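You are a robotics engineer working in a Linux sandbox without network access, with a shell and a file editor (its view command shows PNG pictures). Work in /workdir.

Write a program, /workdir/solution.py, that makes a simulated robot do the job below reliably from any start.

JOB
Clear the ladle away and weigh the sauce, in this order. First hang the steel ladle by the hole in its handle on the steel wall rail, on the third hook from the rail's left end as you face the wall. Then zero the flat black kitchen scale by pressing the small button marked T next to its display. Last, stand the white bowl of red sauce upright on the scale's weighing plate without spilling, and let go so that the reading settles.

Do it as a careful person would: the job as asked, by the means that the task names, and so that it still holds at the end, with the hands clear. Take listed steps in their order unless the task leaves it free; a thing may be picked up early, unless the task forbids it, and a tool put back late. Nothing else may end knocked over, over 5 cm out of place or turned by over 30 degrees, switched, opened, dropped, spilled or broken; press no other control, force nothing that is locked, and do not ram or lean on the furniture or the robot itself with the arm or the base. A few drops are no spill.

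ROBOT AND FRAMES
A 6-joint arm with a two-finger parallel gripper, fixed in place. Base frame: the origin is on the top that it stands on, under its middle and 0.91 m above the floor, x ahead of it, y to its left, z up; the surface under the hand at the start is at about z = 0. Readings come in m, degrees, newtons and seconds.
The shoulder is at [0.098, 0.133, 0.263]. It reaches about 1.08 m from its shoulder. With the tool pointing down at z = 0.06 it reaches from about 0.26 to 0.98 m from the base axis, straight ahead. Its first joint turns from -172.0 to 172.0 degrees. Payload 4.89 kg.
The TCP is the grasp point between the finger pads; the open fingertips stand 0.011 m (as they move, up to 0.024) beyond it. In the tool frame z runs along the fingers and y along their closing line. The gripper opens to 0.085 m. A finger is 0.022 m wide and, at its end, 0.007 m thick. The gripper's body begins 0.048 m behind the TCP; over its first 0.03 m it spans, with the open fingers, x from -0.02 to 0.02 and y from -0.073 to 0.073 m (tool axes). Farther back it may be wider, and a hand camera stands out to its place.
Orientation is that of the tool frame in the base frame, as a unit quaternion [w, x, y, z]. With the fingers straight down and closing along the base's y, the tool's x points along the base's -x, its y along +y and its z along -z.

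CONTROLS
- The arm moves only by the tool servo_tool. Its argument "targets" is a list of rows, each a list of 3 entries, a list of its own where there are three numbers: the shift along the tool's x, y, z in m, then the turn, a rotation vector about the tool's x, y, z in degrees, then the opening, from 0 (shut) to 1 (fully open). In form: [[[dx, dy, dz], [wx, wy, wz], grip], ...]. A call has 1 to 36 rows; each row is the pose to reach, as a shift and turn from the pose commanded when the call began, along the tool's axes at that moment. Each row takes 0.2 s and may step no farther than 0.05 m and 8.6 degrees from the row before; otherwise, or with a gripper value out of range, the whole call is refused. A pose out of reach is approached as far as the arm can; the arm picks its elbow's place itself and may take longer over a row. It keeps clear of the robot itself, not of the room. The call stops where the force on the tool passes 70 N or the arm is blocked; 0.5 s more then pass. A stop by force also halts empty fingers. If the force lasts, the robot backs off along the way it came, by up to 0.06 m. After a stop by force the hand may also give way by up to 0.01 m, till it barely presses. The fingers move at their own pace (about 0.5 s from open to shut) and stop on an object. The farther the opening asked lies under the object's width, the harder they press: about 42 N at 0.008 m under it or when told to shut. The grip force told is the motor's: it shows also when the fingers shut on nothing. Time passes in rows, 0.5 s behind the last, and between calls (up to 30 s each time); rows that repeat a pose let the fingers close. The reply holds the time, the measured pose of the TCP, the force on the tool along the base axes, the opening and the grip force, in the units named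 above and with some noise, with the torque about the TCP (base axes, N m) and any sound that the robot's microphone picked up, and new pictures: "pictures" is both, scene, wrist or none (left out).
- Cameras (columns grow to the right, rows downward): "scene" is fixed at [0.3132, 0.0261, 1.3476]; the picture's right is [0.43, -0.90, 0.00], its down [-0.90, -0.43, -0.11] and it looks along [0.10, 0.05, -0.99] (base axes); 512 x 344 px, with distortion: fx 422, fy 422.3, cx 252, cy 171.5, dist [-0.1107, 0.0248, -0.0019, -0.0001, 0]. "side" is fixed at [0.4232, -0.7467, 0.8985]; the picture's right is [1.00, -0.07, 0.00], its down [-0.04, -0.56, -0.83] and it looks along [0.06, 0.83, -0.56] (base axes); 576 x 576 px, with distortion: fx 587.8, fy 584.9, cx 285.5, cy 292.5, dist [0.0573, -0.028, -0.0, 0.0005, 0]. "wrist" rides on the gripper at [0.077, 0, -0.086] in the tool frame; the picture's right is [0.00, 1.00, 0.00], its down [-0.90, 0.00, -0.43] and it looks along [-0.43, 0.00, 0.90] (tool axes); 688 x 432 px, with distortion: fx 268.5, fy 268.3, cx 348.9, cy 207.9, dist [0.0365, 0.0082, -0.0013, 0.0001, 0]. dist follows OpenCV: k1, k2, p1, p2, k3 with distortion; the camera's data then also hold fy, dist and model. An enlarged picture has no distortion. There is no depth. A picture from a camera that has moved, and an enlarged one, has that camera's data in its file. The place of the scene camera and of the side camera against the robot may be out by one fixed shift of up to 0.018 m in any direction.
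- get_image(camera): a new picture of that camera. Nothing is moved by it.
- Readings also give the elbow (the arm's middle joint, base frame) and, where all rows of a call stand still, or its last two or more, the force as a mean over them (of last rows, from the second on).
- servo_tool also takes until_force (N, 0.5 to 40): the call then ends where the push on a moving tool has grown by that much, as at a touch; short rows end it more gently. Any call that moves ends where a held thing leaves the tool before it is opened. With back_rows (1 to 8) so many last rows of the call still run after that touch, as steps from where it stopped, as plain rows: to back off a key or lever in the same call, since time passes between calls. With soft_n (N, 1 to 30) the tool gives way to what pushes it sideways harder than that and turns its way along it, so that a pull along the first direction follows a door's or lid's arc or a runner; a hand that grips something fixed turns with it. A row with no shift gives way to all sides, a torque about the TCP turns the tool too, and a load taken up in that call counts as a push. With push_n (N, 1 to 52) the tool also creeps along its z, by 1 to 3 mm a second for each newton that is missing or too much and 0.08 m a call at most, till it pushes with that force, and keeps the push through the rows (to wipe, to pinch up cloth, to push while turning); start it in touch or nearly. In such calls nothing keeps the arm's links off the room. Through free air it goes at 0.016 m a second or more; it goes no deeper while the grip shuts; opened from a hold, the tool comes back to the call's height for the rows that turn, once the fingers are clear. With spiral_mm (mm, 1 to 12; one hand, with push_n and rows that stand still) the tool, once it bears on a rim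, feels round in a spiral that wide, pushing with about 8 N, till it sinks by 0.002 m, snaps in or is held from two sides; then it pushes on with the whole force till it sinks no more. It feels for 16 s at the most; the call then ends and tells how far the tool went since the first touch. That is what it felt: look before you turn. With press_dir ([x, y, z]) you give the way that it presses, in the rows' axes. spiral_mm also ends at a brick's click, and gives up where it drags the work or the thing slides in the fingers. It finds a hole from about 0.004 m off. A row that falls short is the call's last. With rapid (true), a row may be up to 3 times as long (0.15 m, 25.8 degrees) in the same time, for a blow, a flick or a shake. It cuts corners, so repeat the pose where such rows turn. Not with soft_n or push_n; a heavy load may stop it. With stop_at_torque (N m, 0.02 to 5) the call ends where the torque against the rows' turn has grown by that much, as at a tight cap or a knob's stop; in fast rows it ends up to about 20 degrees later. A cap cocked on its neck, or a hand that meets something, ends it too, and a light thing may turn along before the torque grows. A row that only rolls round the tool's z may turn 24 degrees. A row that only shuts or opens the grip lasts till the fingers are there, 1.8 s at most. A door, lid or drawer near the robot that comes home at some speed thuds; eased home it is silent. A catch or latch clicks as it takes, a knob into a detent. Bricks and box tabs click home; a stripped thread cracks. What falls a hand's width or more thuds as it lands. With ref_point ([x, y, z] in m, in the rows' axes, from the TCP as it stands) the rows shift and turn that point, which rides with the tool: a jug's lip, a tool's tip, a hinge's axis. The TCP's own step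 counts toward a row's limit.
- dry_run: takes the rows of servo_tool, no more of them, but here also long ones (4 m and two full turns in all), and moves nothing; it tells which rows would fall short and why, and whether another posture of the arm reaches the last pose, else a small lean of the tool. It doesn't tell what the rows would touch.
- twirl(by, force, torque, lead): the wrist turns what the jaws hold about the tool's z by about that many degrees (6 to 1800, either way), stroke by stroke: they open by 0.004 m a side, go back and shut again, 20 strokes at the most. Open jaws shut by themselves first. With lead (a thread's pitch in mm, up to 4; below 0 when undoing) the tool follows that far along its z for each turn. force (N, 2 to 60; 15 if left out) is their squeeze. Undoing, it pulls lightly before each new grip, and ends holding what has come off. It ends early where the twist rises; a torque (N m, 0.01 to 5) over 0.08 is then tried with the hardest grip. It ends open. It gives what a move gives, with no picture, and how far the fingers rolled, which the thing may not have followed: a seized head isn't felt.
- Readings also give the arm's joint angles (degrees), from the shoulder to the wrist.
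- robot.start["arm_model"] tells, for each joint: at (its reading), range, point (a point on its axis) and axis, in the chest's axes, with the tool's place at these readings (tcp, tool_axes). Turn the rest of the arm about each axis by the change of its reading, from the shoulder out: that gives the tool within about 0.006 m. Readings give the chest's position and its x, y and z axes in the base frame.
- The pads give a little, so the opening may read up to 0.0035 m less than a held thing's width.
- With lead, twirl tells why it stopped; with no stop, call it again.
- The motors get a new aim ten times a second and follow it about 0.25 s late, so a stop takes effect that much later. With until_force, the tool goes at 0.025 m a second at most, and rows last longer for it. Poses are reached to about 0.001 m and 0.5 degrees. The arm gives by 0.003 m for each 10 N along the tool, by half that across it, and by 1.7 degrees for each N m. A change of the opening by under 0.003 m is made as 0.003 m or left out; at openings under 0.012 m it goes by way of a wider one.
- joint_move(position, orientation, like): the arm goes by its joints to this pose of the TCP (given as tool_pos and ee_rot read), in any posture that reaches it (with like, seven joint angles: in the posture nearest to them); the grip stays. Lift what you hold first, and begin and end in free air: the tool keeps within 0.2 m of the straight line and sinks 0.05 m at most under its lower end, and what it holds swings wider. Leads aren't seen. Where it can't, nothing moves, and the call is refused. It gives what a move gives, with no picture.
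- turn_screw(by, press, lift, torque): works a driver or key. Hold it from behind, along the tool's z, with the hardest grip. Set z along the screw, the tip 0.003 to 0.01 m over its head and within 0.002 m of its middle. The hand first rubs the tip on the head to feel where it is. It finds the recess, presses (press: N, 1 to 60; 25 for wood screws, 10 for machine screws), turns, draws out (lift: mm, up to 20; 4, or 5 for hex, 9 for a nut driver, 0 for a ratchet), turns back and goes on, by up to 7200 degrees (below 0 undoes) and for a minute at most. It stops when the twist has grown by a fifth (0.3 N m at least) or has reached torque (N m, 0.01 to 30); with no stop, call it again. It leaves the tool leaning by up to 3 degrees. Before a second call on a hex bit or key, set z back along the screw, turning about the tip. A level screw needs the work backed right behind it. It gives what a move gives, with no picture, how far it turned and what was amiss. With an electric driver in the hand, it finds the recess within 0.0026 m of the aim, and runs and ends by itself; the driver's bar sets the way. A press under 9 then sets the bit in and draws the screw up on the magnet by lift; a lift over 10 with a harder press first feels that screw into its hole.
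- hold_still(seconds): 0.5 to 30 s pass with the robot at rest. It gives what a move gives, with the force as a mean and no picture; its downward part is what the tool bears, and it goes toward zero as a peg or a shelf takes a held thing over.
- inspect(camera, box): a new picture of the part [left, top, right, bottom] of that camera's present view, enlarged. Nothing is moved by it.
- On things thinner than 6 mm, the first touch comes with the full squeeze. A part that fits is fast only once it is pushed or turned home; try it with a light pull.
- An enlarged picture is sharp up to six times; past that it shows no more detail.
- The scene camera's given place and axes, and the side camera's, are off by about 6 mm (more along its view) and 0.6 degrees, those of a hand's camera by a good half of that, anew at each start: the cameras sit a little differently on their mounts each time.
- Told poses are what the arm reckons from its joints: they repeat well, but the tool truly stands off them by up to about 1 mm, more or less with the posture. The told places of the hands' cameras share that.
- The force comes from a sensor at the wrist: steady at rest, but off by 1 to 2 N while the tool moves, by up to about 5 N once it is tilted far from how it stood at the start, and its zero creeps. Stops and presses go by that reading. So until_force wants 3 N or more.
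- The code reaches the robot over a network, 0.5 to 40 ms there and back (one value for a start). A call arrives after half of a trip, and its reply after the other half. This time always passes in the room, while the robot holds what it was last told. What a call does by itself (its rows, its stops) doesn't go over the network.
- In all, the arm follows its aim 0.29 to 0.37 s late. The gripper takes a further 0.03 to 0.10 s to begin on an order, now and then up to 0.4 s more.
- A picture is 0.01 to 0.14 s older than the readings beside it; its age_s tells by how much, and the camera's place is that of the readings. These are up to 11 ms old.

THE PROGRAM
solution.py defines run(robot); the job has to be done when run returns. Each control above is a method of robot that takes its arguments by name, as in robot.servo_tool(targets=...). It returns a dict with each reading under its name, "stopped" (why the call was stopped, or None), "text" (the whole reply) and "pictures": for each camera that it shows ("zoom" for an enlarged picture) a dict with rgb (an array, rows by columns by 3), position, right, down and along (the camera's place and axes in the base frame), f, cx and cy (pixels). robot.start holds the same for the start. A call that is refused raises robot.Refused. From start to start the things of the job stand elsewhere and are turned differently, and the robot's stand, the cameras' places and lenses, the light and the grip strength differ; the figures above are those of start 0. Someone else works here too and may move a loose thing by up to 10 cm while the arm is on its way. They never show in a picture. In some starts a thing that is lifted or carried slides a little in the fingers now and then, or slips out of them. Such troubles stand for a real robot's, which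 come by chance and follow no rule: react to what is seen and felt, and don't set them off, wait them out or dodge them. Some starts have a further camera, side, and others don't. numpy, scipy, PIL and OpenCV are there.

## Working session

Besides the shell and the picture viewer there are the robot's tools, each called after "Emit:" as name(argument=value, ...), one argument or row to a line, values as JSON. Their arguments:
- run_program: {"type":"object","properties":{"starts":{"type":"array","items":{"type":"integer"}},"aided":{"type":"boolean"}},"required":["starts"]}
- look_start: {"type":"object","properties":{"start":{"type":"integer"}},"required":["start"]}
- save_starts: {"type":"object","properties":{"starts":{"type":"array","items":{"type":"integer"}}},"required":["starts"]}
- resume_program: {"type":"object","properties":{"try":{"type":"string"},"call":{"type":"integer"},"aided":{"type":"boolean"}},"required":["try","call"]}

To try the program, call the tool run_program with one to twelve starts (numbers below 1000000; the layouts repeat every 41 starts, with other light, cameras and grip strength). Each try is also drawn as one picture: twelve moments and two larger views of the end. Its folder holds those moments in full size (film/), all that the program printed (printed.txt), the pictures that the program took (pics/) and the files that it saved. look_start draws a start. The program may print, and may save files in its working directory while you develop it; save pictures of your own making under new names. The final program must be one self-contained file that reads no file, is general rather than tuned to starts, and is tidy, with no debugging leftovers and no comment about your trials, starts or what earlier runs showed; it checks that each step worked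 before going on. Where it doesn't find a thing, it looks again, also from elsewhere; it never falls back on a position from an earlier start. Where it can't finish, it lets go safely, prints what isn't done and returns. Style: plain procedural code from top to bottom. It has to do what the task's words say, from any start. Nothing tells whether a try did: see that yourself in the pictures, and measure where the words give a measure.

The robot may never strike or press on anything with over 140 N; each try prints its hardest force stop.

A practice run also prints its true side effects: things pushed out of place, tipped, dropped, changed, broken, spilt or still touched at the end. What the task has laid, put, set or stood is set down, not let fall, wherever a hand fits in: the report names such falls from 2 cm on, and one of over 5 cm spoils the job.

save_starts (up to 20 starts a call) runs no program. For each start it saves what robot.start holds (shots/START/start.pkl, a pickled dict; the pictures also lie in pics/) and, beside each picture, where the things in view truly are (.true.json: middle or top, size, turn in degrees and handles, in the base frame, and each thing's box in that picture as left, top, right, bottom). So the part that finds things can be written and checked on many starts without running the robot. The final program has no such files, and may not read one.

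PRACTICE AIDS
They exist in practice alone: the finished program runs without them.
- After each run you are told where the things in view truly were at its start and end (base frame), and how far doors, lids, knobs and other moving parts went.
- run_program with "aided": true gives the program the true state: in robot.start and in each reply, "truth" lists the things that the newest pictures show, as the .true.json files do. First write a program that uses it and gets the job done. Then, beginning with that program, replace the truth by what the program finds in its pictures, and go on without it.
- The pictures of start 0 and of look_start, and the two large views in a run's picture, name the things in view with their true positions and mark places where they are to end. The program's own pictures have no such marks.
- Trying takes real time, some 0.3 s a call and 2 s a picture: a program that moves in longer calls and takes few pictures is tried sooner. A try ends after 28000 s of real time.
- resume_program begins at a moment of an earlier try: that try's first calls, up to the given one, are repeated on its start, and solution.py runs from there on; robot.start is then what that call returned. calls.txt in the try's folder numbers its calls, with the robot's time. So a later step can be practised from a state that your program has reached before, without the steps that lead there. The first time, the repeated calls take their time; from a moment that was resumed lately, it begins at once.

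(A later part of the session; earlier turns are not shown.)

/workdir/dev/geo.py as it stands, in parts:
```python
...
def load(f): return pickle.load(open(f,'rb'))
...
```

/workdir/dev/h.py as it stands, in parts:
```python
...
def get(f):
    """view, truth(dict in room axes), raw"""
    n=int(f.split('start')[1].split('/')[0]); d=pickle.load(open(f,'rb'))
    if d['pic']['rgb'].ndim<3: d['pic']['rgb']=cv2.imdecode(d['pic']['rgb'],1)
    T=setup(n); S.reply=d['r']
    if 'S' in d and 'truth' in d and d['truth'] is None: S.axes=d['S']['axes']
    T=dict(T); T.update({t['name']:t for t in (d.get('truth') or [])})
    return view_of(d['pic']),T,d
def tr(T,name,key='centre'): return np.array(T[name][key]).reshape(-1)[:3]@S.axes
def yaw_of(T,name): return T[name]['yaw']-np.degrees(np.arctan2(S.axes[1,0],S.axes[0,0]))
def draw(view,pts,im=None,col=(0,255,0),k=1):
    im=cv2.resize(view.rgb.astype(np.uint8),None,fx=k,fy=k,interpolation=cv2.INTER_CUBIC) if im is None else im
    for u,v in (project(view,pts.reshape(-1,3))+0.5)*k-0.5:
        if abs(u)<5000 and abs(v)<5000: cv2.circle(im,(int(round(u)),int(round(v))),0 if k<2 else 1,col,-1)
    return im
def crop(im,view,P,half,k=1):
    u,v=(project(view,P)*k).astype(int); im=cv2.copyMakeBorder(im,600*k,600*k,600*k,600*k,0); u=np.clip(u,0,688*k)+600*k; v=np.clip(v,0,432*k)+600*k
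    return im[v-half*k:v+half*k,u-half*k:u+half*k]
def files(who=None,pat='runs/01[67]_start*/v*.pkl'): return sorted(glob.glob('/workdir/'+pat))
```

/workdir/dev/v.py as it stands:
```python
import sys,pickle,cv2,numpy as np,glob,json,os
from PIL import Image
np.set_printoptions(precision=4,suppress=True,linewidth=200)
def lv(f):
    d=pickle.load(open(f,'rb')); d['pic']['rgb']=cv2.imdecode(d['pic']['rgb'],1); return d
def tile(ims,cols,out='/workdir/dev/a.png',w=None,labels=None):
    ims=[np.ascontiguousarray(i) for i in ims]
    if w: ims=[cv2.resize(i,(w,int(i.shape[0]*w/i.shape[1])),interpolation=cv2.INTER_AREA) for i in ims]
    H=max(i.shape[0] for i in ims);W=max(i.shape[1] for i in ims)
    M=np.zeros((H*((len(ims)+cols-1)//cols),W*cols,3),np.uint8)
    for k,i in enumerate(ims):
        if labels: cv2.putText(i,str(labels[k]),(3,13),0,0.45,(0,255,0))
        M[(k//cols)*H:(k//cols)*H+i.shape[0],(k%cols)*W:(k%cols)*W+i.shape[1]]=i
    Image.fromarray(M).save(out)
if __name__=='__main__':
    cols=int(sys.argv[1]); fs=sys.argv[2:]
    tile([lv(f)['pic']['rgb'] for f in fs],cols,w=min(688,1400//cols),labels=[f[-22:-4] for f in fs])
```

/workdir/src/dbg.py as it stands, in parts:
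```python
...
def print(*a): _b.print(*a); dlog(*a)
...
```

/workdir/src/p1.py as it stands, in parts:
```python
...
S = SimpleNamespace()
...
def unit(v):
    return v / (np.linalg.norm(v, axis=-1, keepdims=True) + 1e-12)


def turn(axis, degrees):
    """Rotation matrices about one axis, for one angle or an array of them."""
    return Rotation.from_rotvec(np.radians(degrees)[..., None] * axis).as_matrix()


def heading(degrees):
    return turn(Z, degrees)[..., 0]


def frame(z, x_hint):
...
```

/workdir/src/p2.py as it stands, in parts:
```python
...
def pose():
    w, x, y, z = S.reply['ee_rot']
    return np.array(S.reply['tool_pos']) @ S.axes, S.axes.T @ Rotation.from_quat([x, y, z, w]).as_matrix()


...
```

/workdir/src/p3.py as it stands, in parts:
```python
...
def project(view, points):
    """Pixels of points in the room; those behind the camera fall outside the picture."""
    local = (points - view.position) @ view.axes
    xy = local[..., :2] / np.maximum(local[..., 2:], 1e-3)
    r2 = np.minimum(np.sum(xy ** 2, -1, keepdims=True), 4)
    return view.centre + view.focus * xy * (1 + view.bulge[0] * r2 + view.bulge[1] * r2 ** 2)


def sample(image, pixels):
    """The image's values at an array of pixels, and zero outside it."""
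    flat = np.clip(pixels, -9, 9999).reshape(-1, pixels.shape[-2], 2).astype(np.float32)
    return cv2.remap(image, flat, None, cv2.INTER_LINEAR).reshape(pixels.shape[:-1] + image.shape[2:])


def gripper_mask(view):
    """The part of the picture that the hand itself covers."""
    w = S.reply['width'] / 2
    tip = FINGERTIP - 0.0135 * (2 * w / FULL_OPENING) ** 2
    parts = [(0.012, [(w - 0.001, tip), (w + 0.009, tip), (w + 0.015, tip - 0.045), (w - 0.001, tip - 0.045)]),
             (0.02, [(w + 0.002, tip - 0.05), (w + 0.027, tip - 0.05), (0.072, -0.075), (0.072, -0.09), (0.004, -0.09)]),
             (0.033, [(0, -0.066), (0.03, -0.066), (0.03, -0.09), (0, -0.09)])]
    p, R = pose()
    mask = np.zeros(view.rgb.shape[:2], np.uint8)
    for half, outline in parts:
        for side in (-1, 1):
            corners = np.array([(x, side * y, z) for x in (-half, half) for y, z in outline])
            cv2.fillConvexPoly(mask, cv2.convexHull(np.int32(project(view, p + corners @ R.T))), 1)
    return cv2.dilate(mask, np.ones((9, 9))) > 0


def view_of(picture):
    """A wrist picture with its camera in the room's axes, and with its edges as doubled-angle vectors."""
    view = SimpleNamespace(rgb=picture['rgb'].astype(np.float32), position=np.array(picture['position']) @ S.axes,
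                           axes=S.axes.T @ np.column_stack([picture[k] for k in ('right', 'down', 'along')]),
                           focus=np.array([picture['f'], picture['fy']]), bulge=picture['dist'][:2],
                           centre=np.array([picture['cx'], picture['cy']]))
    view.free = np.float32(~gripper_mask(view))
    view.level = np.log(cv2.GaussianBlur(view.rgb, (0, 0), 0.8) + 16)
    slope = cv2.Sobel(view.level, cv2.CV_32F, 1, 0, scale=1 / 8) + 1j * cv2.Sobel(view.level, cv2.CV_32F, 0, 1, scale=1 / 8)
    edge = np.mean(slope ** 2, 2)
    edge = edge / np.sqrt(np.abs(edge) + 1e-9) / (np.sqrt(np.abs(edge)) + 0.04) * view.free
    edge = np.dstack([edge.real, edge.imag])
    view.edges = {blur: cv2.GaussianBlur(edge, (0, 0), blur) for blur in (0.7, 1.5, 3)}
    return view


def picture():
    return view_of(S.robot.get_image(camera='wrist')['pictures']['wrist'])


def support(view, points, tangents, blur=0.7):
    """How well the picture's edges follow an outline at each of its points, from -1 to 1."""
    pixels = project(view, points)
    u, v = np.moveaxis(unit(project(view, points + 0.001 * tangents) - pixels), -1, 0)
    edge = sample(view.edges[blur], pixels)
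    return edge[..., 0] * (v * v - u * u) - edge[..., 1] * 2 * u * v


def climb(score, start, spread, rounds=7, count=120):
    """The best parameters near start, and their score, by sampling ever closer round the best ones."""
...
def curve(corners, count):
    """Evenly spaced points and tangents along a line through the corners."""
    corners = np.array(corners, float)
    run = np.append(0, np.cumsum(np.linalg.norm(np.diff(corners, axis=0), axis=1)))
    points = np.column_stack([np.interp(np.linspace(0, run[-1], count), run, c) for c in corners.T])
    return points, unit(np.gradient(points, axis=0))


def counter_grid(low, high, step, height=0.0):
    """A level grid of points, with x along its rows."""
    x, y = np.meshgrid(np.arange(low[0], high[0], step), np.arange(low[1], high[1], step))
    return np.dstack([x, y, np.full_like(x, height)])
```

View /workdir/dev/a.png

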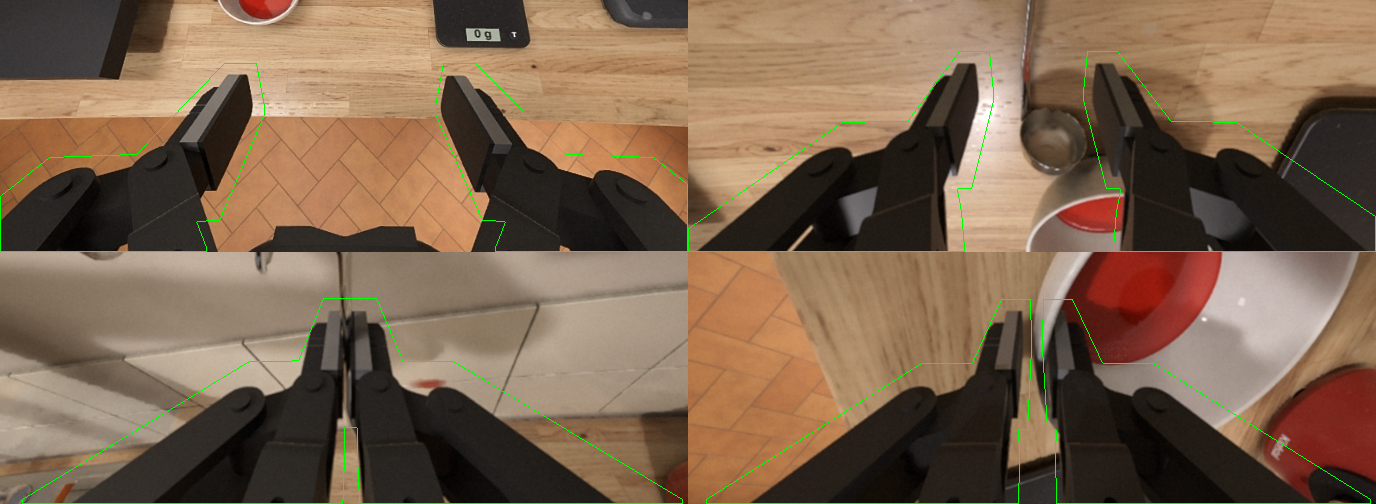

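```bash
cd /workdir && sed -i 's/(0.033, \[(0, -0.066), (0.03, -0.066), (0.03, -0.09), (0, -0.09)\])/(0.036, [(0, -0.05), (0.03, -0.05), (0.03, -0.09), (0, -0.09)])/' src/p3.py && python - <<'E'
import sys; sys.path.insert(0,'/workdir/dev')
from h import *
o=[]
for n in range(41):
    d=pickle.load(open(f'shots/{n}/start.pkl','rb')); S.axes=np.eye(3); S.reply=d; p,R=pose(); c=d['pictures']['wrist']
    a=R.T@c['along']
    o.append([*(R.T@(c['position']-p)),np.degrees(np.arctan2(-a[0],a[2])),c['f'],c['cx'],c['cy'],*c['rgb'].shape[:2],*c['dist'][:4]])
o=np.array(o); print(o.min(0));print(o.max(0)); print(o[:,3].round(0)); print(o[:,0].round(3)); print(o[:,2].round(3))
for f in sorted(glob.glob('runs/017*/v01.pkl')):
    v,T,d=get(f); p,R=pose(); print(f[9:16],R.T@(v.position-p),R.T@v.axes[:,2],v.focus,v.rgb.shape)
E
```

```text
[  0.0754  -0.0013  -0.0867  25.3332 268.5    348.9    207.9    432.     688.       0.0365   0.0082  -0.0013   0.0001]
[  0.0781   0.0013  -0.086   25.6067 268.5    348.9    207.9    432.     688.       0.0365   0.0082  -0.0013   0.0001]
[26. 26. 25. 25. 26. 25. 26. 25. 25. 25. 25. 26. 25. 26. 25. 25. 26. 25. 25. 25. 26. 25. 26. 26. 25. 25. 25. 25. 25. 25. 25. 25. 26. 26. 25. 26. 25. 25. 26. 26. 25.]
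[0.077 0.077 0.076 0.077 0.077 0.076 0.076 0.078 0.076 0.077 0.076 0.076 0.076 0.078 0.076 0.077 0.076 0.078 0.078 0.078 0.077 0.078 0.076 0.078 0.076 0.076 0.076 0.077 0.076 0.076 0.078 0.077 0.077
 0.077 0.078 0.077 0.077 0.077 0.078 0.075 0.076]
[-0.086 -0.086 -0.086 -0.087 -0.086 -0.086 -0.086 -0.086 -0.086 -0.086 -0.086 -0.086 -0.086 -0.086 -0.086 -0.086 -0.086 -0.086 -0.086 -0.086 -0.086 -0.086 -0.086 -0.086 -0.087 -0.086 -0.086 -0.086
 -0.086 -0.086 -0.087 -0.086 -0.086 -0.086 -0.086 -0.086 -0.086 -0.086 -0.086 -0.087 -0.086]
start41 [ 0.077  -0.0008 -0.0862] [-0.4285 -0.0001  0.9035] [268.5 268.3] (432, 688, 3)
start42 [ 0.0771 -0.0006 -0.0865] [-0.4297  0.0007  0.9031] [268.5 268.3] (432, 688, 3)
start44 [ 0.0769  0.0007 -0.0859] [-0.4304  0.0016  0.9027] [268.5 268.3] (432, 688, 3)
start45 [ 0.0772 -0.0005 -0.0869] [-0.4302 -0.0005  0.9028] [268.5 268.3] (432, 688, 3)
start46 [ 0.077   0.0003 -0.087 ] [-0.4302 -0.0006  0.9027] [268.5 268.3] (432, 688, 3)
start47 [ 0.0769 -0.0009 -0.086 ] [-0.4293  0.0009  0.9031] [268.5 268.3] (432, 688, 3)
start49 [ 0.077  -0.0002 -0.0849] [-0.4313 -0.0015  0.9023] [268.5 268.3] (432, 688, 3)
start51 [ 0.0775 -0.0002 -0.0871] [-0.431   0.0017  0.9024] [268.5 268.3] (432, 688, 3)
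start52 [ 0.077   0.0007 -0.0861] [-0.4303  0.0005  0.9027] [268.5 268.3] (432, 688, 3)
start53 [ 0.0771  0.     -0.0851] [-0.4296  0.0008  0.903 ] [268.5 268.3] (432, 688, 3)
start54 [ 0.0768 -0.0004 -0.085 ] [-0.4299  0.0019  0.9028] [268.5 268.3] (432, 688, 3)
start55 [ 0.0772 -0.0007 -0.0866] [-0.4294 -0.001   0.9031] [268.5 268.3] (432, 688, 3)
```

```bash
cd /workdir && python - <<'E'
import sys; sys.path.insert(0,'/workdir/dev')
from h import *
ims=[]
for n in (41,45,46,47,49,54):
  for k in (3,5):
    v,T,d=get(f'runs/017_start{n}/v0{k}.pkl')
    g=counter_grid(S.hook+[-0.2,-0.5,0],S.hook+[0.3,0,0],0.01)
    px=project(v,g); ok=sample(v.free,px)>0.9
    red=v.level[...,0]-v.level[...,2]
    m=np.median(sample(red,px)[ok]); 
    lum=v.level.mean(2); ml=np.median(sample(lum,px)[ok])
    a=np.clip((m-red)/0.5,0,1)
    L=tr(T,'sauce ladle')
    ims+= [cv2.resize(crop(v.rgb.astype(np.uint8),v,L,80),(233,233)),cv2.resize(crop(np.uint8(np.dstack([a]*3)*255),v,L,80),(233,233))]
tile(ims,6)
E
```

```text
(no output)
```

View /workdir/dev/a.png

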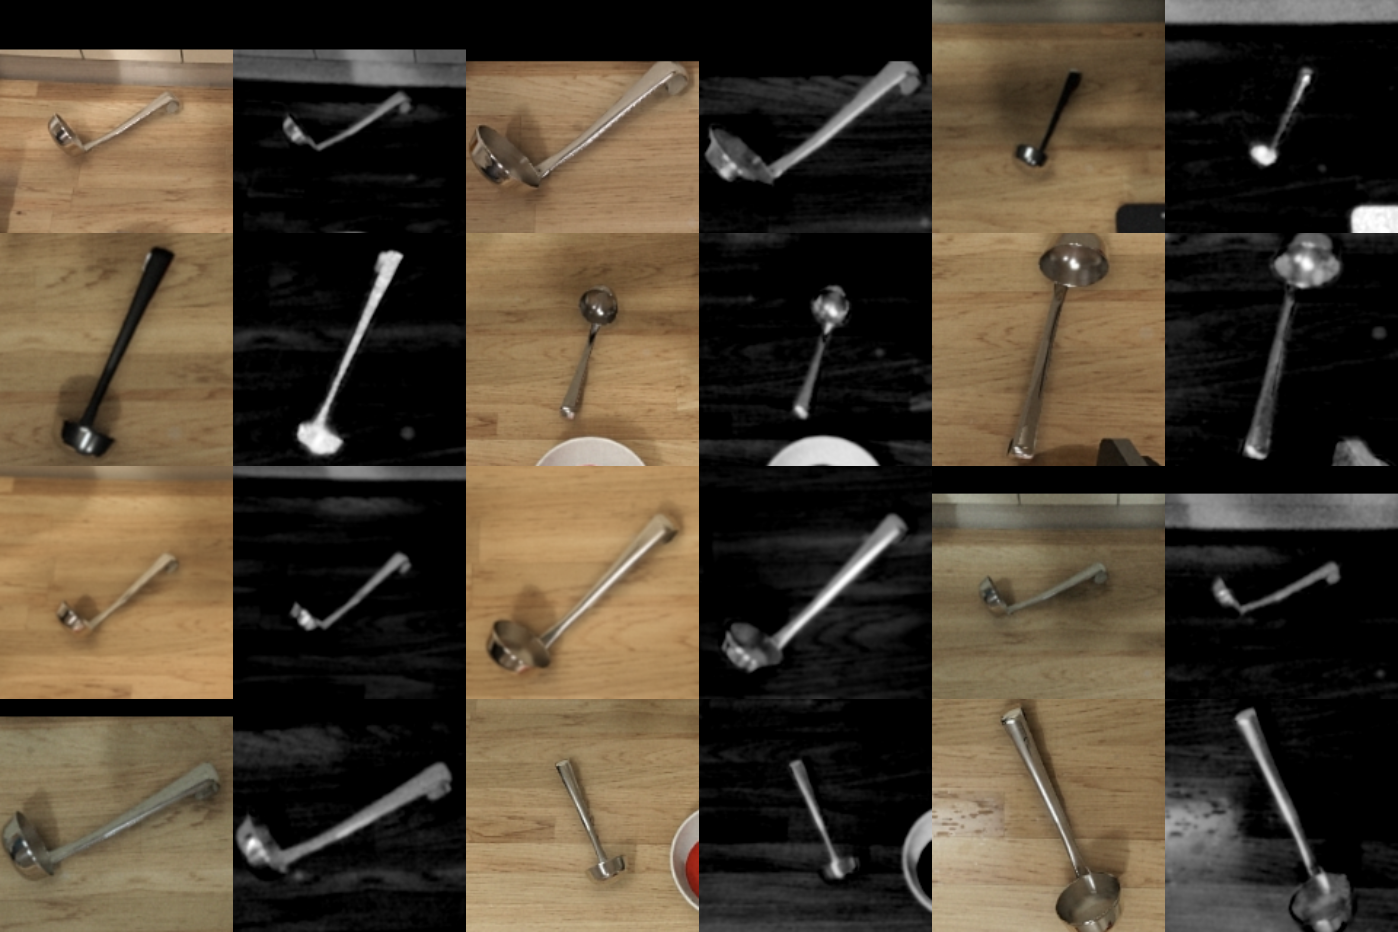

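```bash
cd /workdir && python - <<'E'
s=open('src/p3.py').read()
old=s[s.index("    view.level = np.log"):s.index("    edge = edge / np.sqrt")]
new='''    level = np.log(cv2.GaussianBlur(view.rgb, (0, 0), 0.8) + 16)
    view.light, view.grey = level.mean(2), cv2.GaussianBlur(level[..., 2] - level[..., 0], (0, 0), 0.7)
    view.red = level[..., 0] - level[..., 1]
    both = np.dstack([view.light, 2.5 * view.grey])
    slope = cv2.Sobel(both, cv2.CV_32F, 1, 0, scale=1 / 8) + 1j * cv2.Sobel(both, cv2.CV_32F, 0, 1, scale=1 / 8)
    edge = np.sum(slope ** 2, 2)
'''
s=s.replace(old,new).replace("(np.sqrt(np.abs(edge)) + 0.04)","(np.sqrt(np.abs(edge)) + 0.05)")
s+='''

def peaks(image, points, count, apart):
    """The grid points at the image's highest local maxima."""
    rows, columns = np.nonzero((image == cv2.dilate(image, np.ones((apart, apart)))) & (image > 0))
    order = np.argsort(-image[rows, columns])[:count]
    return points[rows[order], columns[order]]
'''
open('src/p3.py','w').write(s)
E
cat > src/p4.py <<'E'


# ---------------------------------------------------------------- the ladle's shape

# The ladle's own axes: x from the handle's curled end to the cup, z up when it lies level,
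# and the origin where the handle is held. The handle is a strip: x, z and half its width.
STRIP = np.array([(-41.6, -15.3, 8), (-46.8, -13.2, 9), (-51.9, -11.1, 9.5), (-56.9, -8.6, 9.5), (-59.5, -6.3, 9.5),
                  (-60.5, -2.8, 9.5), (-59.7, 0.7, 9.5), (-56.9, 5, 9.5), (-53.9, 7.9, 9.5), (-49.9, 9.5, 9.5),
                  (-45.8, 9.4, 9.5), (-37.7, 7.4, 9.3), (-25.6, 4.8, 8.8), (-11.4, 2, 8.2), (10.9, -2.2, 7.4),
                  (30.1, -6.4, 6.7), (57.4, -11.3, 5.8), (80.7, -13.3, 5.2), (100.9, -14.8, 5)]) / 1000
CURL = np.array([-0.05, 0, -0.001])
CUP, CUP_AXIS = np.array([0.1105, 0, 0.015]), np.array([0.964, 0, -0.266])
CUP_WALL = np.array([(0, 28.3), (8, 26.8), (16, 24.5), (20, 22), (23, 17.5), (25.5, 10), (26.5, 1)]) / 1000


def strip_line(across, count, part=slice(None)):
    """Points and tangents along the handle, at a share of its half width from the middle."""
    x, z, half = STRIP[part].T
    return curve(np.column_stack([x, across * half, z]), count)


def cup_ring(depth, radius, degrees):
    angle = np.radians(degrees)[..., None]
    return CUP + depth * CUP_AXIS + radius * (np.cos(angle) * Y + np.sin(angle) * np.cross(CUP_AXIS, Y))


def lying(places):
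    """The ladle's origin and axes on the counter, for rows of x, y, heading and roll."""
    x, y, yaw, roll = np.atleast_2d(places).T
    ends = [np.vstack([strip_line(side, 12, slice(12))[0] for side in (-1, 1)]),
            np.vstack([cup_ring(depth, radius, np.arange(0, 360, 15)) for depth, radius in CUP_WALL[:4]])]
    rolls, pitch = np.arange(-180, 181, 5), np.zeros(73)
    for _ in range(3):
        upward = (turn(Y, pitch) @ turn(X, rolls))[:, 2]
        curl_foot, cup_foot = [(upward @ end.T).min(1) for end in ends]
        pitch += np.degrees((cup_foot - curl_foot) / 0.16)
    height, pitch = [np.interp(roll, rolls, values, period=360) for values in (-curl_foot, pitch)]
    return np.column_stack([x, y, height]), turn(Z, yaw) @ turn(Y, pitch) @ turn(X, roll)


def placed(outline, p, R):
    """An outline's points and tangents in the room, for rows of poses."""
    back = R.transpose(0, 2, 1)
    return outline[0] @ back + p[:, None], outline[1] @ back


def cup_outline(eye):
    """The cup's rim and silhouette, for rows of camera places in the ladle's axes."""
    sight = unit(eye - CUP)[:, None]
    degrees = np.arange(0, 360, 22.5)
    rim = cup_ring(0, CUP_WALL[0, 1], degrees), cup_ring(0, 1, degrees + 90) - CUP
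    wall, slope = curve(CUP_WALL, 9)
    along, sideways = sight @ CUP_AXIS, sight @ Y + 1j * (sight @ np.cross(CUP_AXIS, Y))
    grazing = np.arccos(np.clip(slope[:, 1] * along / (slope[:, 0] * np.abs(sideways) + 1e-9), -1, 1))
    degrees = np.degrees(np.angle(sideways) + np.hstack([grazing, -grazing]))
    wall, slope = np.tile(wall, (2, 1)), np.tile(slope, (2, 1))
    normals = cup_ring(-slope[:, 1:], slope[:, :1], degrees) - CUP
    edge = cup_ring(wall[:, :1], wall[:, 1:], degrees), unit(np.cross(normals, sight))
    return [np.hstack([np.broadcast_to(a, (len(eye),) + a.shape), b]) for a, b in zip(rim, edge)]


# ---------------------------------------------------------------- finding the ladle

def steel_in(view):
    """How much greyer than the wood around it each pixel is, from 0 to 1."""
    size = int(0.09 * view.focus[0] / view.position[2])
    excess = cv2.morphologyEx(cv2.GaussianBlur(view.grey, (0, 0), 1), cv2.MORPH_TOPHAT, np.ones((size, size)))
    return np.clip((excess - 0.06) / 0.2, 0, 1) * view.free


def ladle_match(view, steel, places, blur):
    """How well a ladle at each of these places explains the picture."""
    p, R = lying(places)
    eye = np.einsum('ni,nij->nj', view.position - p, R)
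    handle = [support(view, *placed(strip_line(side, 34), p, R), blur).mean(1) for side in (-1, 1)]
    cup = support(view, *placed(cup_outline(eye), p, R), blur).mean(1)
    inside = np.vstack([strip_line(0, 16)[0], cup_ring(0.01, 0.014, np.arange(0, 360, 45))])
    colour = sample(steel, project(view, placed((inside, inside), p, R)[0])).mean(1)
    return 0.22 * (handle[0] + handle[1]) + 0.36 * cup + 0.2 * colour


def fit_ladle(view, steel, place):
    place, _ = climb(lambda places: ladle_match(view, steel, places, 3), place, (0.006, 0.006, 4, 15), 4)
    return climb(lambda places: ladle_match(view, steel, places, 0.7), place, (0.002, 0.002, 1.5, 6), 6)


def ladle_in(view, low, high):
    """The best place for the ladle with its cup between two corners, and how well it fits."""
    steel = steel_in(view)
    grid = counter_grid(low, high, 0.004, 0.028)
    blobs = cv2.GaussianBlur(sample(steel, project(view, grid)), (0, 0), 3)
    yaw, roll = [a.ravel() for a in np.meshgrid(np.arange(0, 360, 4), (0, -55, 55, -110, 110, 180))]
    turned = np.column_stack([0 * yaw, 0 * yaw, yaw, roll]).astype(float)
    turned[:, :2] = -(lying(turned)[1] @ (CUP + 0.008 * CUP_AXIS))[:, :2]
    guesses = []
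    for cup in peaks(blobs, grid, 14, 7):
        places = turned + [cup[0], cup[1], 0, 0]
        scores = ladle_match(view, steel, places, 3)
        guesses += [(scores[roll == r].max(), places[roll == r][scores[roll == r].argmax()]) for r in set(roll)]
    guesses.sort(key=lambda guess: -guess[0])
    return max([fit_ladle(view, steel, place) for _, place in guesses[:6]], key=lambda fit: fit[1], default=(None, 0))
E
cat > dev/t10.py <<'E'
from h import *
def ldraw(v,pl,k=1):
    p,R=lying(pl); eye=np.einsum('ni,nij->nj',v.position-p,R)
    pts=np.vstack([placed(strip_line(s,34),p,R)[0][0] for s in(-1,1)]+[placed(cup_outline(eye),p,R)[0][0]])
    return draw(v,pts,k=k),p[0]+R[0]@[0.04,0,0]
if __name__=='__main__':
  ims=[];lab=[]
  for f in files(pat='runs/017*/v0[3567].pkl'):
    v,T,d=get(f); 
    if v.axes[2,2]>-0.5: continue
    t=time.time(); pl,sc=ladle_in(v,(0.1,S.wall-0.62),(S.hook[0]+0.45,S.wall)); t=time.time()-t
    G=tr(T,'sauce ladle','handles'); e=[*((pl[:2]-G[:2])*1000),(pl[2]-yaw_of(T,'sauce ladle')+180)%360-180,pl[3]]
    print(f[14:20],np.round(e,1),round(sc,2),'h %.2f t %.1f'%(v.position[2],t),end=' | ' if len(ims)%2==0 else '\n')
    im,c=ldraw(v,pl); ims.append(cv2.resize(crop(im,v,c,int(32/np.linalg.norm(v.position-c))),(200,200))); lab.append(f[14:20]+' %.2f'%sc)
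  tile(ims[:42],7,labels=lab)
E
cd dev && python t10.py
```

```text
017_st [-2.1  3.8 -2.3 11.5] 0.59 h 0.50 t 0.6 | 017_st [-3.   2.5 -1.3  4. ] 0.62 h 0.36 t 0.4
017_st [-1.9 -1.7 -0.1 -0. ] 0.52 h 0.22 t 0.5 | 017_st [ -3.6   5.1   2.3 152.1] 0.56 h 0.50 t 0.5
017_st [-4.5 -0.6 -0.3  1.6] 0.56 h 0.36 t 0.6 | 017_st [-4.4 -3.4  0.2  1.2] 0.65 h 0.28 t 0.6
017_st [ -6.2   5.5  17.3 -96.8] 0.38 h 0.21 t 0.6 | 017_st [ 3.  21.  -1.9 -0.2] 0.67 h 0.50 t 0.4
017_st [ 3.1 12.  -1.5  1. ] 0.54 h 0.36 t 0.4 | 017_st [-0.7  1.7 -0.7  3.2] 0.65 h 0.28 t 0.5
017_st [-0.1 -2.9 -1.   3.8] 0.52 h 0.22 t 0.6 | 017_st [  6.5  13.2   1.5 145.5] 0.59 h 0.50 t 0.6
017_st [ 3.7  2.1 -1.1  2.3] 0.64 h 0.36 t 0.6 | 017_st [ 8.3 24.9 -4.1 89.5] 0.45 h 0.27 t 0.5
017_st [ 1.6 -5.9 -0.6  3.1] 0.52 h 0.22 t 0.5 | 017_st [ 2.6  6.6 -0.1  2.9] 0.63 h 0.50 t 0.5
017_st [ 0.8  1.3 -0.   5.9] 0.6 h 0.36 t 0.6 | 017_st [-0.1 -0.3  0.1 -0.4] 0.65 h 0.28 t 0.6
017_st [-1.8 -4.4  0.1  1.7] 0.54 h 0.22 t 0.6 | 017_st [ 5.1 -4.8 -1.2 11.2] 0.58 h 0.50 t 0.5
017_st [ 2.  -4.9 -0.9  3.7] 0.65 h 0.36 t 0.5 | 017_st [-4.9 -6.8 -0.3  4.8] 0.65 h 0.28 t 0.5
017_st [-4.8 -6.4 -0.4  4.8] 0.47 h 0.22 t 0.6 | 017_st [-6.8  6.2 -0.8  4.4] 0.62 h 0.50 t 0.6
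017_st [-4.   4.9 -0.2  2.5] 0.67 h 0.36 t 0.5 | 017_st [-2.6  0.2  0.6  2.2] 0.63 h 0.28 t 0.5
017_st [-0.6  0.4 -0.   3. ] 0.5 h 0.22 t 0.5 | 017_st [623.3  -6.6 -67.4  87. ] 0.59 h 0.50 t 0.6
017_st [  0.2  -2.    2.2 154.1] 0.62 h 0.36 t 0.6 | 017_st [  3.5 -11.6  -0.6   1.8] 0.64 h 0.27 t 0.5
017_st [-1.1 -1.2 -0.2  2.6] 0.52 h 0.22 t 0.5 | 017_st [2.5 4.4 0.  2. ] 0.6 h 0.50 t 0.5
017_st [ 2.3  3.4  0.9 -1.1] 0.55 h 0.36 t 0.5 | 017_st [ 1.3  2.3  0.3 -1.6] 0.63 h 0.28 t 0.6
017_st [-1.4  0.7 -0.2  1.4] 0.51 h 0.22 t 0.6 | 017_st [ -3.    1.6   3.6 140.4] 0.58 h 0.50 t 0.5
017_st [245.4  39.5 -82.6 -94.5] 0.36 h 0.36 t 0.5 | 017_st [-0.7 -0.3 -0.6  1.7] 0.62 h 0.28 t 0.5
017_st [-0.5 -0.8 -0.9  9.2] 0.64 h 0.32 t 0.6 | 017_st [  0.5   2.6  -1.5 183.4] 0.57 h 0.50 t 0.6
017_st [-402.1  263.5   51.7  187.8] 0.5 h 0.36 t 0.5 | 017_st [ 2.8  0.2 -1.   2.3] 0.61 h 0.28 t 0.5
017_st [ 3.9  0.8 -1.1  1.6] 0.53 h 0.22 t 0.6 | 017_st [ 0.  -0.8 -1.3  1.5] 0.62 h 0.50 t 0.6
017_st [ 1.4 -3.9 -0.7  0.4] 0.63 h 0.36 t 0.6 | 017_st [-8.3  4.3 -0.1  2.2] 0.66 h 0.27 t 0.5
017_st [-4.6 -0.6 -0.8  4.7] 0.47 h 0.22 t 0.5 | 
```

View /workdir/dev/a.png

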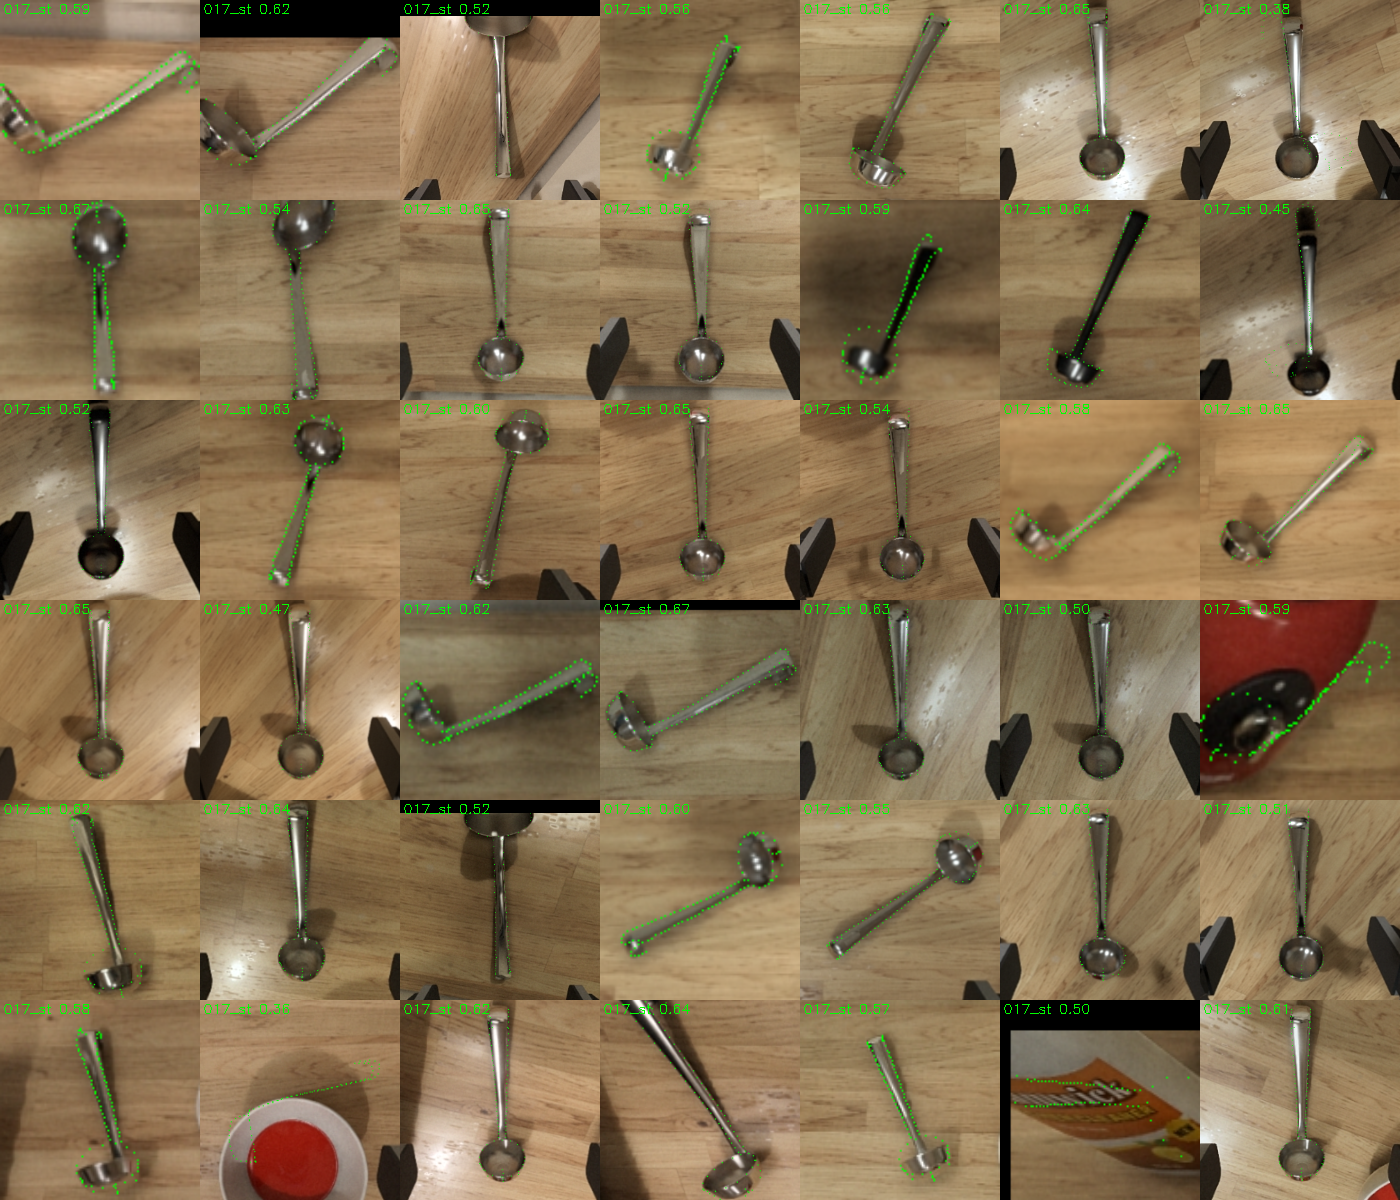

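```bash
cd /workdir/dev && python - <<'E'
from h import *
r=np.arange(0,181,5.); p,R=lying(np.column_stack([0*r,0*r,0*r,r]))
for com in ((0.076,0,0.006),(0.06,0,0.004),(0.04,0,0.0)):
    z=(p+R@np.array(com))[:,2]*1000; print(np.round(z,1))
print(np.round(p[:,2]*1000,1)); print(np.round(np.degrees(np.arcsin(R[:,2,0])),1))
E
```

```text
[19.5 19.6 19.8 20.1 20.1 20.4 20.7 20.8 21.  21.3 21.5 21.9 22.3 22.5 22.9 23.3 23.6 23.8 24.3 24.7 25.1 25.8 26.2 26.5 27.  27.3 27.4 27.8 27.9 27.9 28.1 28.1 27.9 27.9 27.7 27.5 27.4]
[17.8 18.  18.2 18.5 18.6 18.9 19.2 19.3 19.6 19.8 20.  20.3 20.6 20.9 21.2 21.6 21.8 22.1 22.6 23.1 23.5 24.3 24.8 25.2 25.8 26.2 26.4 26.7 26.9 26.9 27.1 27.1 27.  27.  26.7 26.5 26.3]
[14.1 14.4 14.7 15.  15.3 15.7 16.  16.2 16.6 16.9 17.1 17.5 17.8 18.2 18.5 19.  19.4 19.8 20.4 21.1 21.8 22.8 23.6 24.3 25.  25.6 26.  26.5 26.9 27.  27.2 27.3 27.2 27.2 26.9 26.6 26.3]
[14.7 15.1 15.6 15.9 16.2 16.4 16.6 16.7 16.7 16.7 16.6 16.4 16.2 16.1 16.  15.9 15.8 15.8 16.  16.4 17.  17.8 18.5 19.  19.6 20.  20.2 20.5 20.7 20.6 20.6 20.5 20.2 20.  19.6 19.1 18.6]
[-0.9 -1.1 -1.2 -1.3 -1.3 -1.1 -0.9 -0.6 -0.2  0.3  0.8  1.5  2.3  3.   3.7  4.4  5.1  5.7  6.3  6.7  6.9  7.2  7.4  7.6  7.9  8.1  8.3  8.7  8.9  9.1  9.5  9.8 10.  10.4 10.6 10.9 11.2]
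```

```bash
cd /workdir && python - <<'E'
s=open('src/p4.py').read()
s=s[:s.index("def steel_in")]+'''def mark_steel(view):
    """Add two maps to a view of the counter: small things greyer than the wood, and all that is not wood."""
    size = int(0.09 * view.focus[0] / view.position[2])
    excess = cv2.morphologyEx(cv2.GaussianBlur(view.grey, (0, 0), 1), cv2.MORPH_TOPHAT, np.ones((size, size)))
    view.steel = cv2.GaussianBlur(np.clip((excess - 0.06) / 0.2, 0, 1) * view.free, (0, 0), size / 40)
    pixels = project(view, counter_grid((0.2, S.wall - 0.6), (0.9, S.wall - 0.05), 0.01))
    seen = sample(view.free, pixels) > 0.9
    off = sum(np.abs(tint - np.median(sample(tint, pixels)[seen])) for tint in (view.grey, view.red))
    view.not_wood = np.clip((off - 0.12) / 0.2, 0, 1) * view.free
    return view


def ladle_match(views, places, blur):
    """How well a ladle at each of these places explains the pictures."""
    p, R = lying(places)
    inside = np.vstack([strip_line(0, 16)[0], cup_ring(0.01, 0.014, np.arange(0, 360, 45))])
    inside = placed((inside, inside), p, R)[0]
    beside = 0.028 * heading(places[:, 2:3] + 90)
    around = np.hstack([inside[:, 2:13:2] + beside, inside[:, 2:13:2] - beside,
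                        inside[:, 16:].mean(1, keepdims=True) + 0.046 * heading(places[:, 2:3] + np.arange(-120, 121, 48))])
    total = 0
    for view in views:
        total += 0.2 * (sample(view.steel, project(view, inside)).mean(1) - sample(view.not_wood, project(view, around)).mean(1))
        eye = np.einsum('ni,nij->nj', view.position - p, R)
        for outline, weight in ((strip_line(-1, 34), 0.22), (strip_line(1, 34), 0.22), (cup_outline(eye), 0.36)):
            total += weight * support(view, *placed(outline, p, R), blur).mean(1)
    return total / len(views) + 0.015 * (np.cos(np.radians(places[:, 3])) - 1)


def fit_ladle(views, guesses):
    """The ladle's place that fits best from any of these guesses, and how well it fits."""
    rough = [climb(lambda places: ladle_match(views, places, 3), guess, (0.007, 0.007, 4, 15), 4, 80) for guess in guesses]
    rough.sort(key=lambda fit: -fit[1])
    fine = [climb(lambda places: ladle_match(views, places, 0.7), place, (0.003, 0.003, 1.5, 8)) for place, _ in rough[:3]]
    return max(fine, key=lambda fit: fit[1], default=(None, 0))


def ladle_guesses(view, low, high):
    """Likely places for the ladle: a grey spot between two corners for its cup, with a grey strip leading to it."""
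    grid = counter_grid(low, high, 0.004, 0.028)
    spots = cv2.GaussianBlur(sample(view.steel, project(view, grid)), (0, 0), 3)
    yaw, roll = [a.ravel() for a in np.meshgrid(np.arange(0, 360, 3), (0, -55, 55, -115, 115, 180))]
    turned = np.column_stack([0 * yaw, 0 * yaw, yaw, roll]).astype(float)
    turned[:, :2] = -(lying(turned)[1] @ (CUP + 0.008 * CUP_AXIS))[:, :2]
    guesses = []
    for cup in peaks(spots, grid, 16, 7):
        places = (turned + [cup[0], cup[1], 0, 0]).reshape(6, -1, 4)
        scores = ladle_match([view], places.reshape(-1, 4), 3).reshape(6, -1)
        guesses += [(row.max(), choice[row.argmax()]) for row, choice in zip(scores, places)]
    return [place for _, place in sorted(guesses, key=lambda guess: -guess[0])[:12]]
'''
open('src/p4.py','w').write(s)
s=open('dev/t10.py').read()
s=s.replace("pl,sc=ladle_in(v,(0.1,S.wall-0.62),(S.hook[0]+0.45,S.wall))","mark_steel(v); pl,sc=fit_ladle([v],ladle_guesses(v,(0.1,S.wall-0.62),(S.hook[0]+0.45,S.wall)))")
s=s.replace("f[14:20]","f[-10:-4]").replace("np.round(e,1)","np.round(e).astype(int)").replace("len(ims)%2==0","len(ims)%3<2")
open('dev/t10.py','w').write(s)
E
cd dev && python t10.py
```

```text
Traceback (most recent call last):
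  File "/workdir/dev/t10.py", line 11, in <module>
    t=time.time(); mark_steel(v); pl,sc=fit_ladle([v],ladle_guesses(v,(0.1,S.wall-0.62),(S.hook[0]+0.45,S.wall))); t=time.time()-t
                                                      ~~~~~~~~~~~~~^^^^^^^^^^^^^^^^^^^^^^^^^^^^^^^^^^^^^^^^^^^^^
  File "p4", line 111, in ladle_guesses
  File "p4", line 81, in ladle_match
  File "p1", line 45, in heading
  File "p1", line 41, in turn
  File "scipy/spatial/transform/_rotation.pyx", line 1280, in scipy.spatial.transform._rotation.Rotation.from_rotvec
ValueError: Expected `rot_vec` to have shape (3,) or (N, 3), got (720, 1, 3)
```

```bash
cd /workdir && python - <<'E'
s=open('src/p1.py').read()
s=s.replace("""def heading(degrees):
    return turn(Z, degrees)[..., 0]
""","""def heading(degrees):
    angle = np.radians(degrees)[..., None]
    return np.cos(angle) * X + np.sin(angle) * Y
""")
open('src/p1.py','w').write(s)
E
cd dev && python t10.py
```

```text
41/v03 [-2  5 -2  6] 0.59 h 0.50 t 0.6 | 41/v05 [-3  2 -1  4] 0.61 h 0.36 t 0.7 | 41/v06 [-2 -2  0  1] 0.51 h 0.22 t 0.6
42/v03 [ -3   5   2 151] 0.52 h 0.50 t 0.6 | 42/v05 [-4 -1  0  2] 0.56 h 0.36 t 0.6 | 42/v06 [  0  -7  12 -87] 0.34 h 0.28 t 0.6
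42/v07 [ 206 -175 -132  224] 0.37 h 0.21 t 0.6 | 44/v03 [ 3 21 -2  0] 0.66 h 0.50 t 0.6 | 44/v05 [ 3 12 -2  1] 0.53 h 0.36 t 0.6
44/v06 [-1  2 -1  3] 0.64 h 0.28 t 0.5 | 44/v07 [-1  2 -1  1] 0.52 h 0.22 t 0.5 | 45/v03 [  7  13   1 145] 0.56 h 0.50 t 0.6
45/v05 [ 4  2 -1  3] 0.63 h 0.36 t 0.5 | 45/v06 [ 8 25 -4 87] 0.38 h 0.27 t 0.5 | 45/v07 [7 7 0 2] 0.45 h 0.22 t 0.5
46/v03 [3 7 0 3] 0.62 h 0.50 t 0.5 | 46/v05 [1 2 0 6] 0.59 h 0.36 t 0.5 | 46/v06 [0 0 0 0] 0.65 h 0.28 t 0.5
46/v07 [-1 -1  0  4] 0.53 h 0.22 t 0.5 | 47/v03 [ 5 -5 -2 10] 0.57 h 0.50 t 0.6 | 47/v05 [ 2 -5 -1  4] 0.64 h 0.36 t 0.6
47/v06 [-5 -7  0  3] 0.64 h 0.28 t 0.6 | 47/v07 [2 0 0 4] 0.44 h 0.22 t 0.6 | 49/v03 [-7  6  0  3] 0.61 h 0.50 t 0.6
49/v05 [-4  5  0  3] 0.66 h 0.36 t 0.6 | 49/v06 [-3  0  1  2] 0.58 h 0.28 t 0.6 | 49/v07 [-1  0  0  3] 0.47 h 0.22 t 0.6
51/v03 [  3 -11   2 172] 0.54 h 0.50 t 0.6 | 51/v05 [  0  -2   2 154] 0.59 h 0.36 t 0.6 | 51/v06 [  4 -11  -1   2] 0.61 h 0.27 t 0.6
51/v07 [-1 -1  0  3] 0.51 h 0.22 t 0.6 | 52/v03 [ 3  5  0 -2] 0.59 h 0.50 t 0.5 | 52/v05 [ 2  3  1 -1] 0.54 h 0.36 t 0.6
52/v06 [ 1  2  0 -2] 0.62 h 0.28 t 0.5 | 52/v07 [-2  1  0  2] 0.51 h 0.22 t 0.5 | 53/v03 [ -3   2   4 140] 0.54 h 0.50 t 0.5
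53/v05 [489   0 -99 -81] 0.33 h 0.36 t 0.5 | 53/v06 [-1  0 -1  1] 0.58 h 0.28 t 0.5 | 53/v07 [-1  0 -1  7] 0.62 h 0.32 t 0.5
54/v03 [  1   2  -1 183] 0.53 h 0.50 t 0.5 | 54/v05 [ 2  3 -1  1] 0.47 h 0.36 t 0.6 | 54/v06 [ 3  0 -1  3] 0.6 h 0.28 t 0.6
54/v07 [ 4  1 -1  4] 0.52 h 0.22 t 0.6 | 55/v03 [ 0 -1 -1  2] 0.61 h 0.50 t 0.6 | 55/v05 [ 1 -4 -1  1] 0.62 h 0.36 t 0.5
55/v06 [-8  4  0  2] 0.66 h 0.27 t 0.5 | 55/v07 [-8  5  0 -2] 0.48 h 0.22 t 0.5 | 
```

```bash
cd /workdir/dev && cat > t11.py <<'E'
import h
from h import *
from t10 import ldraw
data=[]
for dd in sorted(glob.glob('/workdir/runs/017*')):
    vs=[]
    for k in (3,5,6,7):
        f=f'{dd}/v0{k}.pkl'
        if not os.path.exists(f): continue
        v,T,d=get(f); mark_steel(v); G=tr(T,'sauce ladle','handles'); g=np.array([*G[:2],yaw_of(T,'sauce ladle'),0])
        pl,sc=fit_ladle([v],[g]); 
        if sc>0.42: vs.append(v)
        if k in(3,6): print(f[-10:-4],np.round((pl-g)*[1000,1000,1,1]).astype(int),round(sc,2),end=' ')
    pl,sc=fit_ladle(vs,[g]); e=(pl-g); d=heading(g[2]); print('joint',np.round([e[:2]@d[:2]*1000,e[:2]@np.cross(Z,d)[:2]*1000,e[2],e[3]],1),round(sc,2),len(vs))
    data.append([vs,pl])
S0,C0,W0=STRIP.copy(),CUP.copy(),CUP_WALL.copy()
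def setp(x):
    s=S0.copy(); s[:,1]+=np.interp(s[:,0],[-0.045,0,0.05,0.1],x[:4])/1000*(np.arange(len(s))>3); s[:,2]+=np.interp(s[:,0],[-0.045,0.02,0.1],x[4:7])/1000
    h.STRIP=s; h.CUP=C0+np.array([x[7],0,x[8]])/1000; a=np.radians(15.4+x[9]); h.CUP_AXIS=np.array([np.cos(a),0,-np.sin(a)]); h.CUP_WALL=W0*[1+x[10]/26,1+x[11]/28]
def tot(X): 
    o=[]
    for x in X:
        setp(x); o.append(np.mean([ladle_match(vs,pl[None],0.7)[0] for vs,pl in data]))
    return np.array(o)
x=np.zeros(12)
for it in range(3):
    x,sc=climb(tot,x,np.array([1,1,1,1,.6,.6,.6,1,1,2,1,.6])*(1 if it==0 else 0.6),5,80); setp(x); print(x.round(1),sc)
    for d in data: d[1],_=climb(lambda P:ladle_match(d[0],P,0.7),d[1],(0.002,0.002,1,4))
E
time python t11.py
```

```text
41/v03 [-2  5 -2  6] 0.59 41/v06 [-2 -2  0  0] 0.51 joint [-0.1 -3.  -1.6  5.2] 0.5 3
42/v03 [-6  1  0  3] 0.48 42/v06 [-4 -3  0  2] 0.58 joint [ 3.7 -3.4  0.3  1.5] 0.47 4
44/v03 [ 3 21 -2  0] 0.66 44/v06 [-1  2 -1  3] 0.64 joint [13.2 -2.1 -1.6  7.3] 0.47 4
45/v03 [ 2  6 -1  0] 0.51 45/v06 [ 3 -3  0  3] 0.6 joint [-3.4  3.2 -0.5  2.8] 0.51 4
46/v03 [2 7 0 3] 0.62 46/v06 [0 0 0 0] 0.65 joint [ 0.6 -0.1  0.1  2.7] 0.57 4
47/v03 [ 5 -4 -2 10] 0.57 47/v06 [-5 -7  0  6] 0.64 joint [ 2.1  4.  -1.2  4.4] 0.49 4
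49/v03 [-7  6  0  3] 0.61 49/v06 [-3  0  1  2] 0.58 joint [ 2.2 -3.8  1.4  4.8] 0.46 4
51/v03 [-1 -2  0  4] 0.51 51/v06 [  4 -12  -1   2] 0.61 joint [ 1.4 -0.9 -0.   2.9] 0.5 4
52/v03 [ 3  5  0 -2] 0.59 52/v06 [ 1  2  0 -2] 0.62 joint [ 3.   1.1  0.5 -1.9] 0.55 4
53/v03 [-6  8  0  3] 0.5 53/v06 [-1  0 -1  2] 0.58 joint [-0.2 -1.5 -0.7  2. ] 0.55 3
54/v03 [-1  6 -2  2] 0.5 54/v06 [ 3  0 -1  3] 0.6 joint [ 0.1  3.1 -0.8  2.4] 0.49 4
55/v03 [ 0 -1 -1  2] 0.61 55/v06 [-8  4  0  2] 0.66 joint [ 1.   3.1 -1.   6.9] 0.51 4
[-0.4  1.  -0.5  0.2  0.7 -1.7  0.5 -0.2  0.2 -2.8  0.3  0.2] 0.5137956006706993
[-0.8  1.4 -0.3 -0.   0.7 -1.9  0.5 -0.4  0.1 -3.   0.3  0.4] 0.5159225671733435
[-1.6  1.6  0.5 -0.8  0.7 -2.   0.2 -0.6 -0.1 -2.7  0.3  0.3] 0.5171018565851042
real	1m5.924s
user	1m5.309s
sys	0m0.744s
```

```bash
cd /workdir && sed -i 's/np.array(\[0.964, 0, -0.266\])/np.array([0.972, 0, -0.235])/' src/p4.py && cd dev && python - <<'E'
from h import *
ims=[]
for n in (42,45,47,54):
    f=sorted(glob.glob(f'/workdir/runs/017_start{n}/v*.pkl'))[-1]
    v,T,d=get(f); P=tr(T,'kitchen scale pan','top')
    g=counter_grid(P+[-0.11,-0.15,0],P+[0.11,0.11,0],0.0005,0.018)[::-1]
    im=np.uint8(np.clip(sample(v.rgb,project(v,g)),0,255)**0.7*5.2); im=np.ascontiguousarray(im)
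    for x in range(20,440,40): cv2.line(im,(x,0),(x,8),(0,255,0)); cv2.line(im,(x,511),(x,519),(0,255,0))
    for y in range(20,520,40): cv2.line(im,(0,y),(8,y),(0,255,0))
    ims.append(im)
print(T['kitchen scale'])
tile(ims[:3],3)
E
```

```text
{'name': 'kitchen scale', 'centre': [0.795, -0.1, 0.009], 'size': [0.17, 0.22, 0.018], 'yaw': 0.0, 'tilt': 0, 'foot_top_z': [0.0, 0.018]}
```

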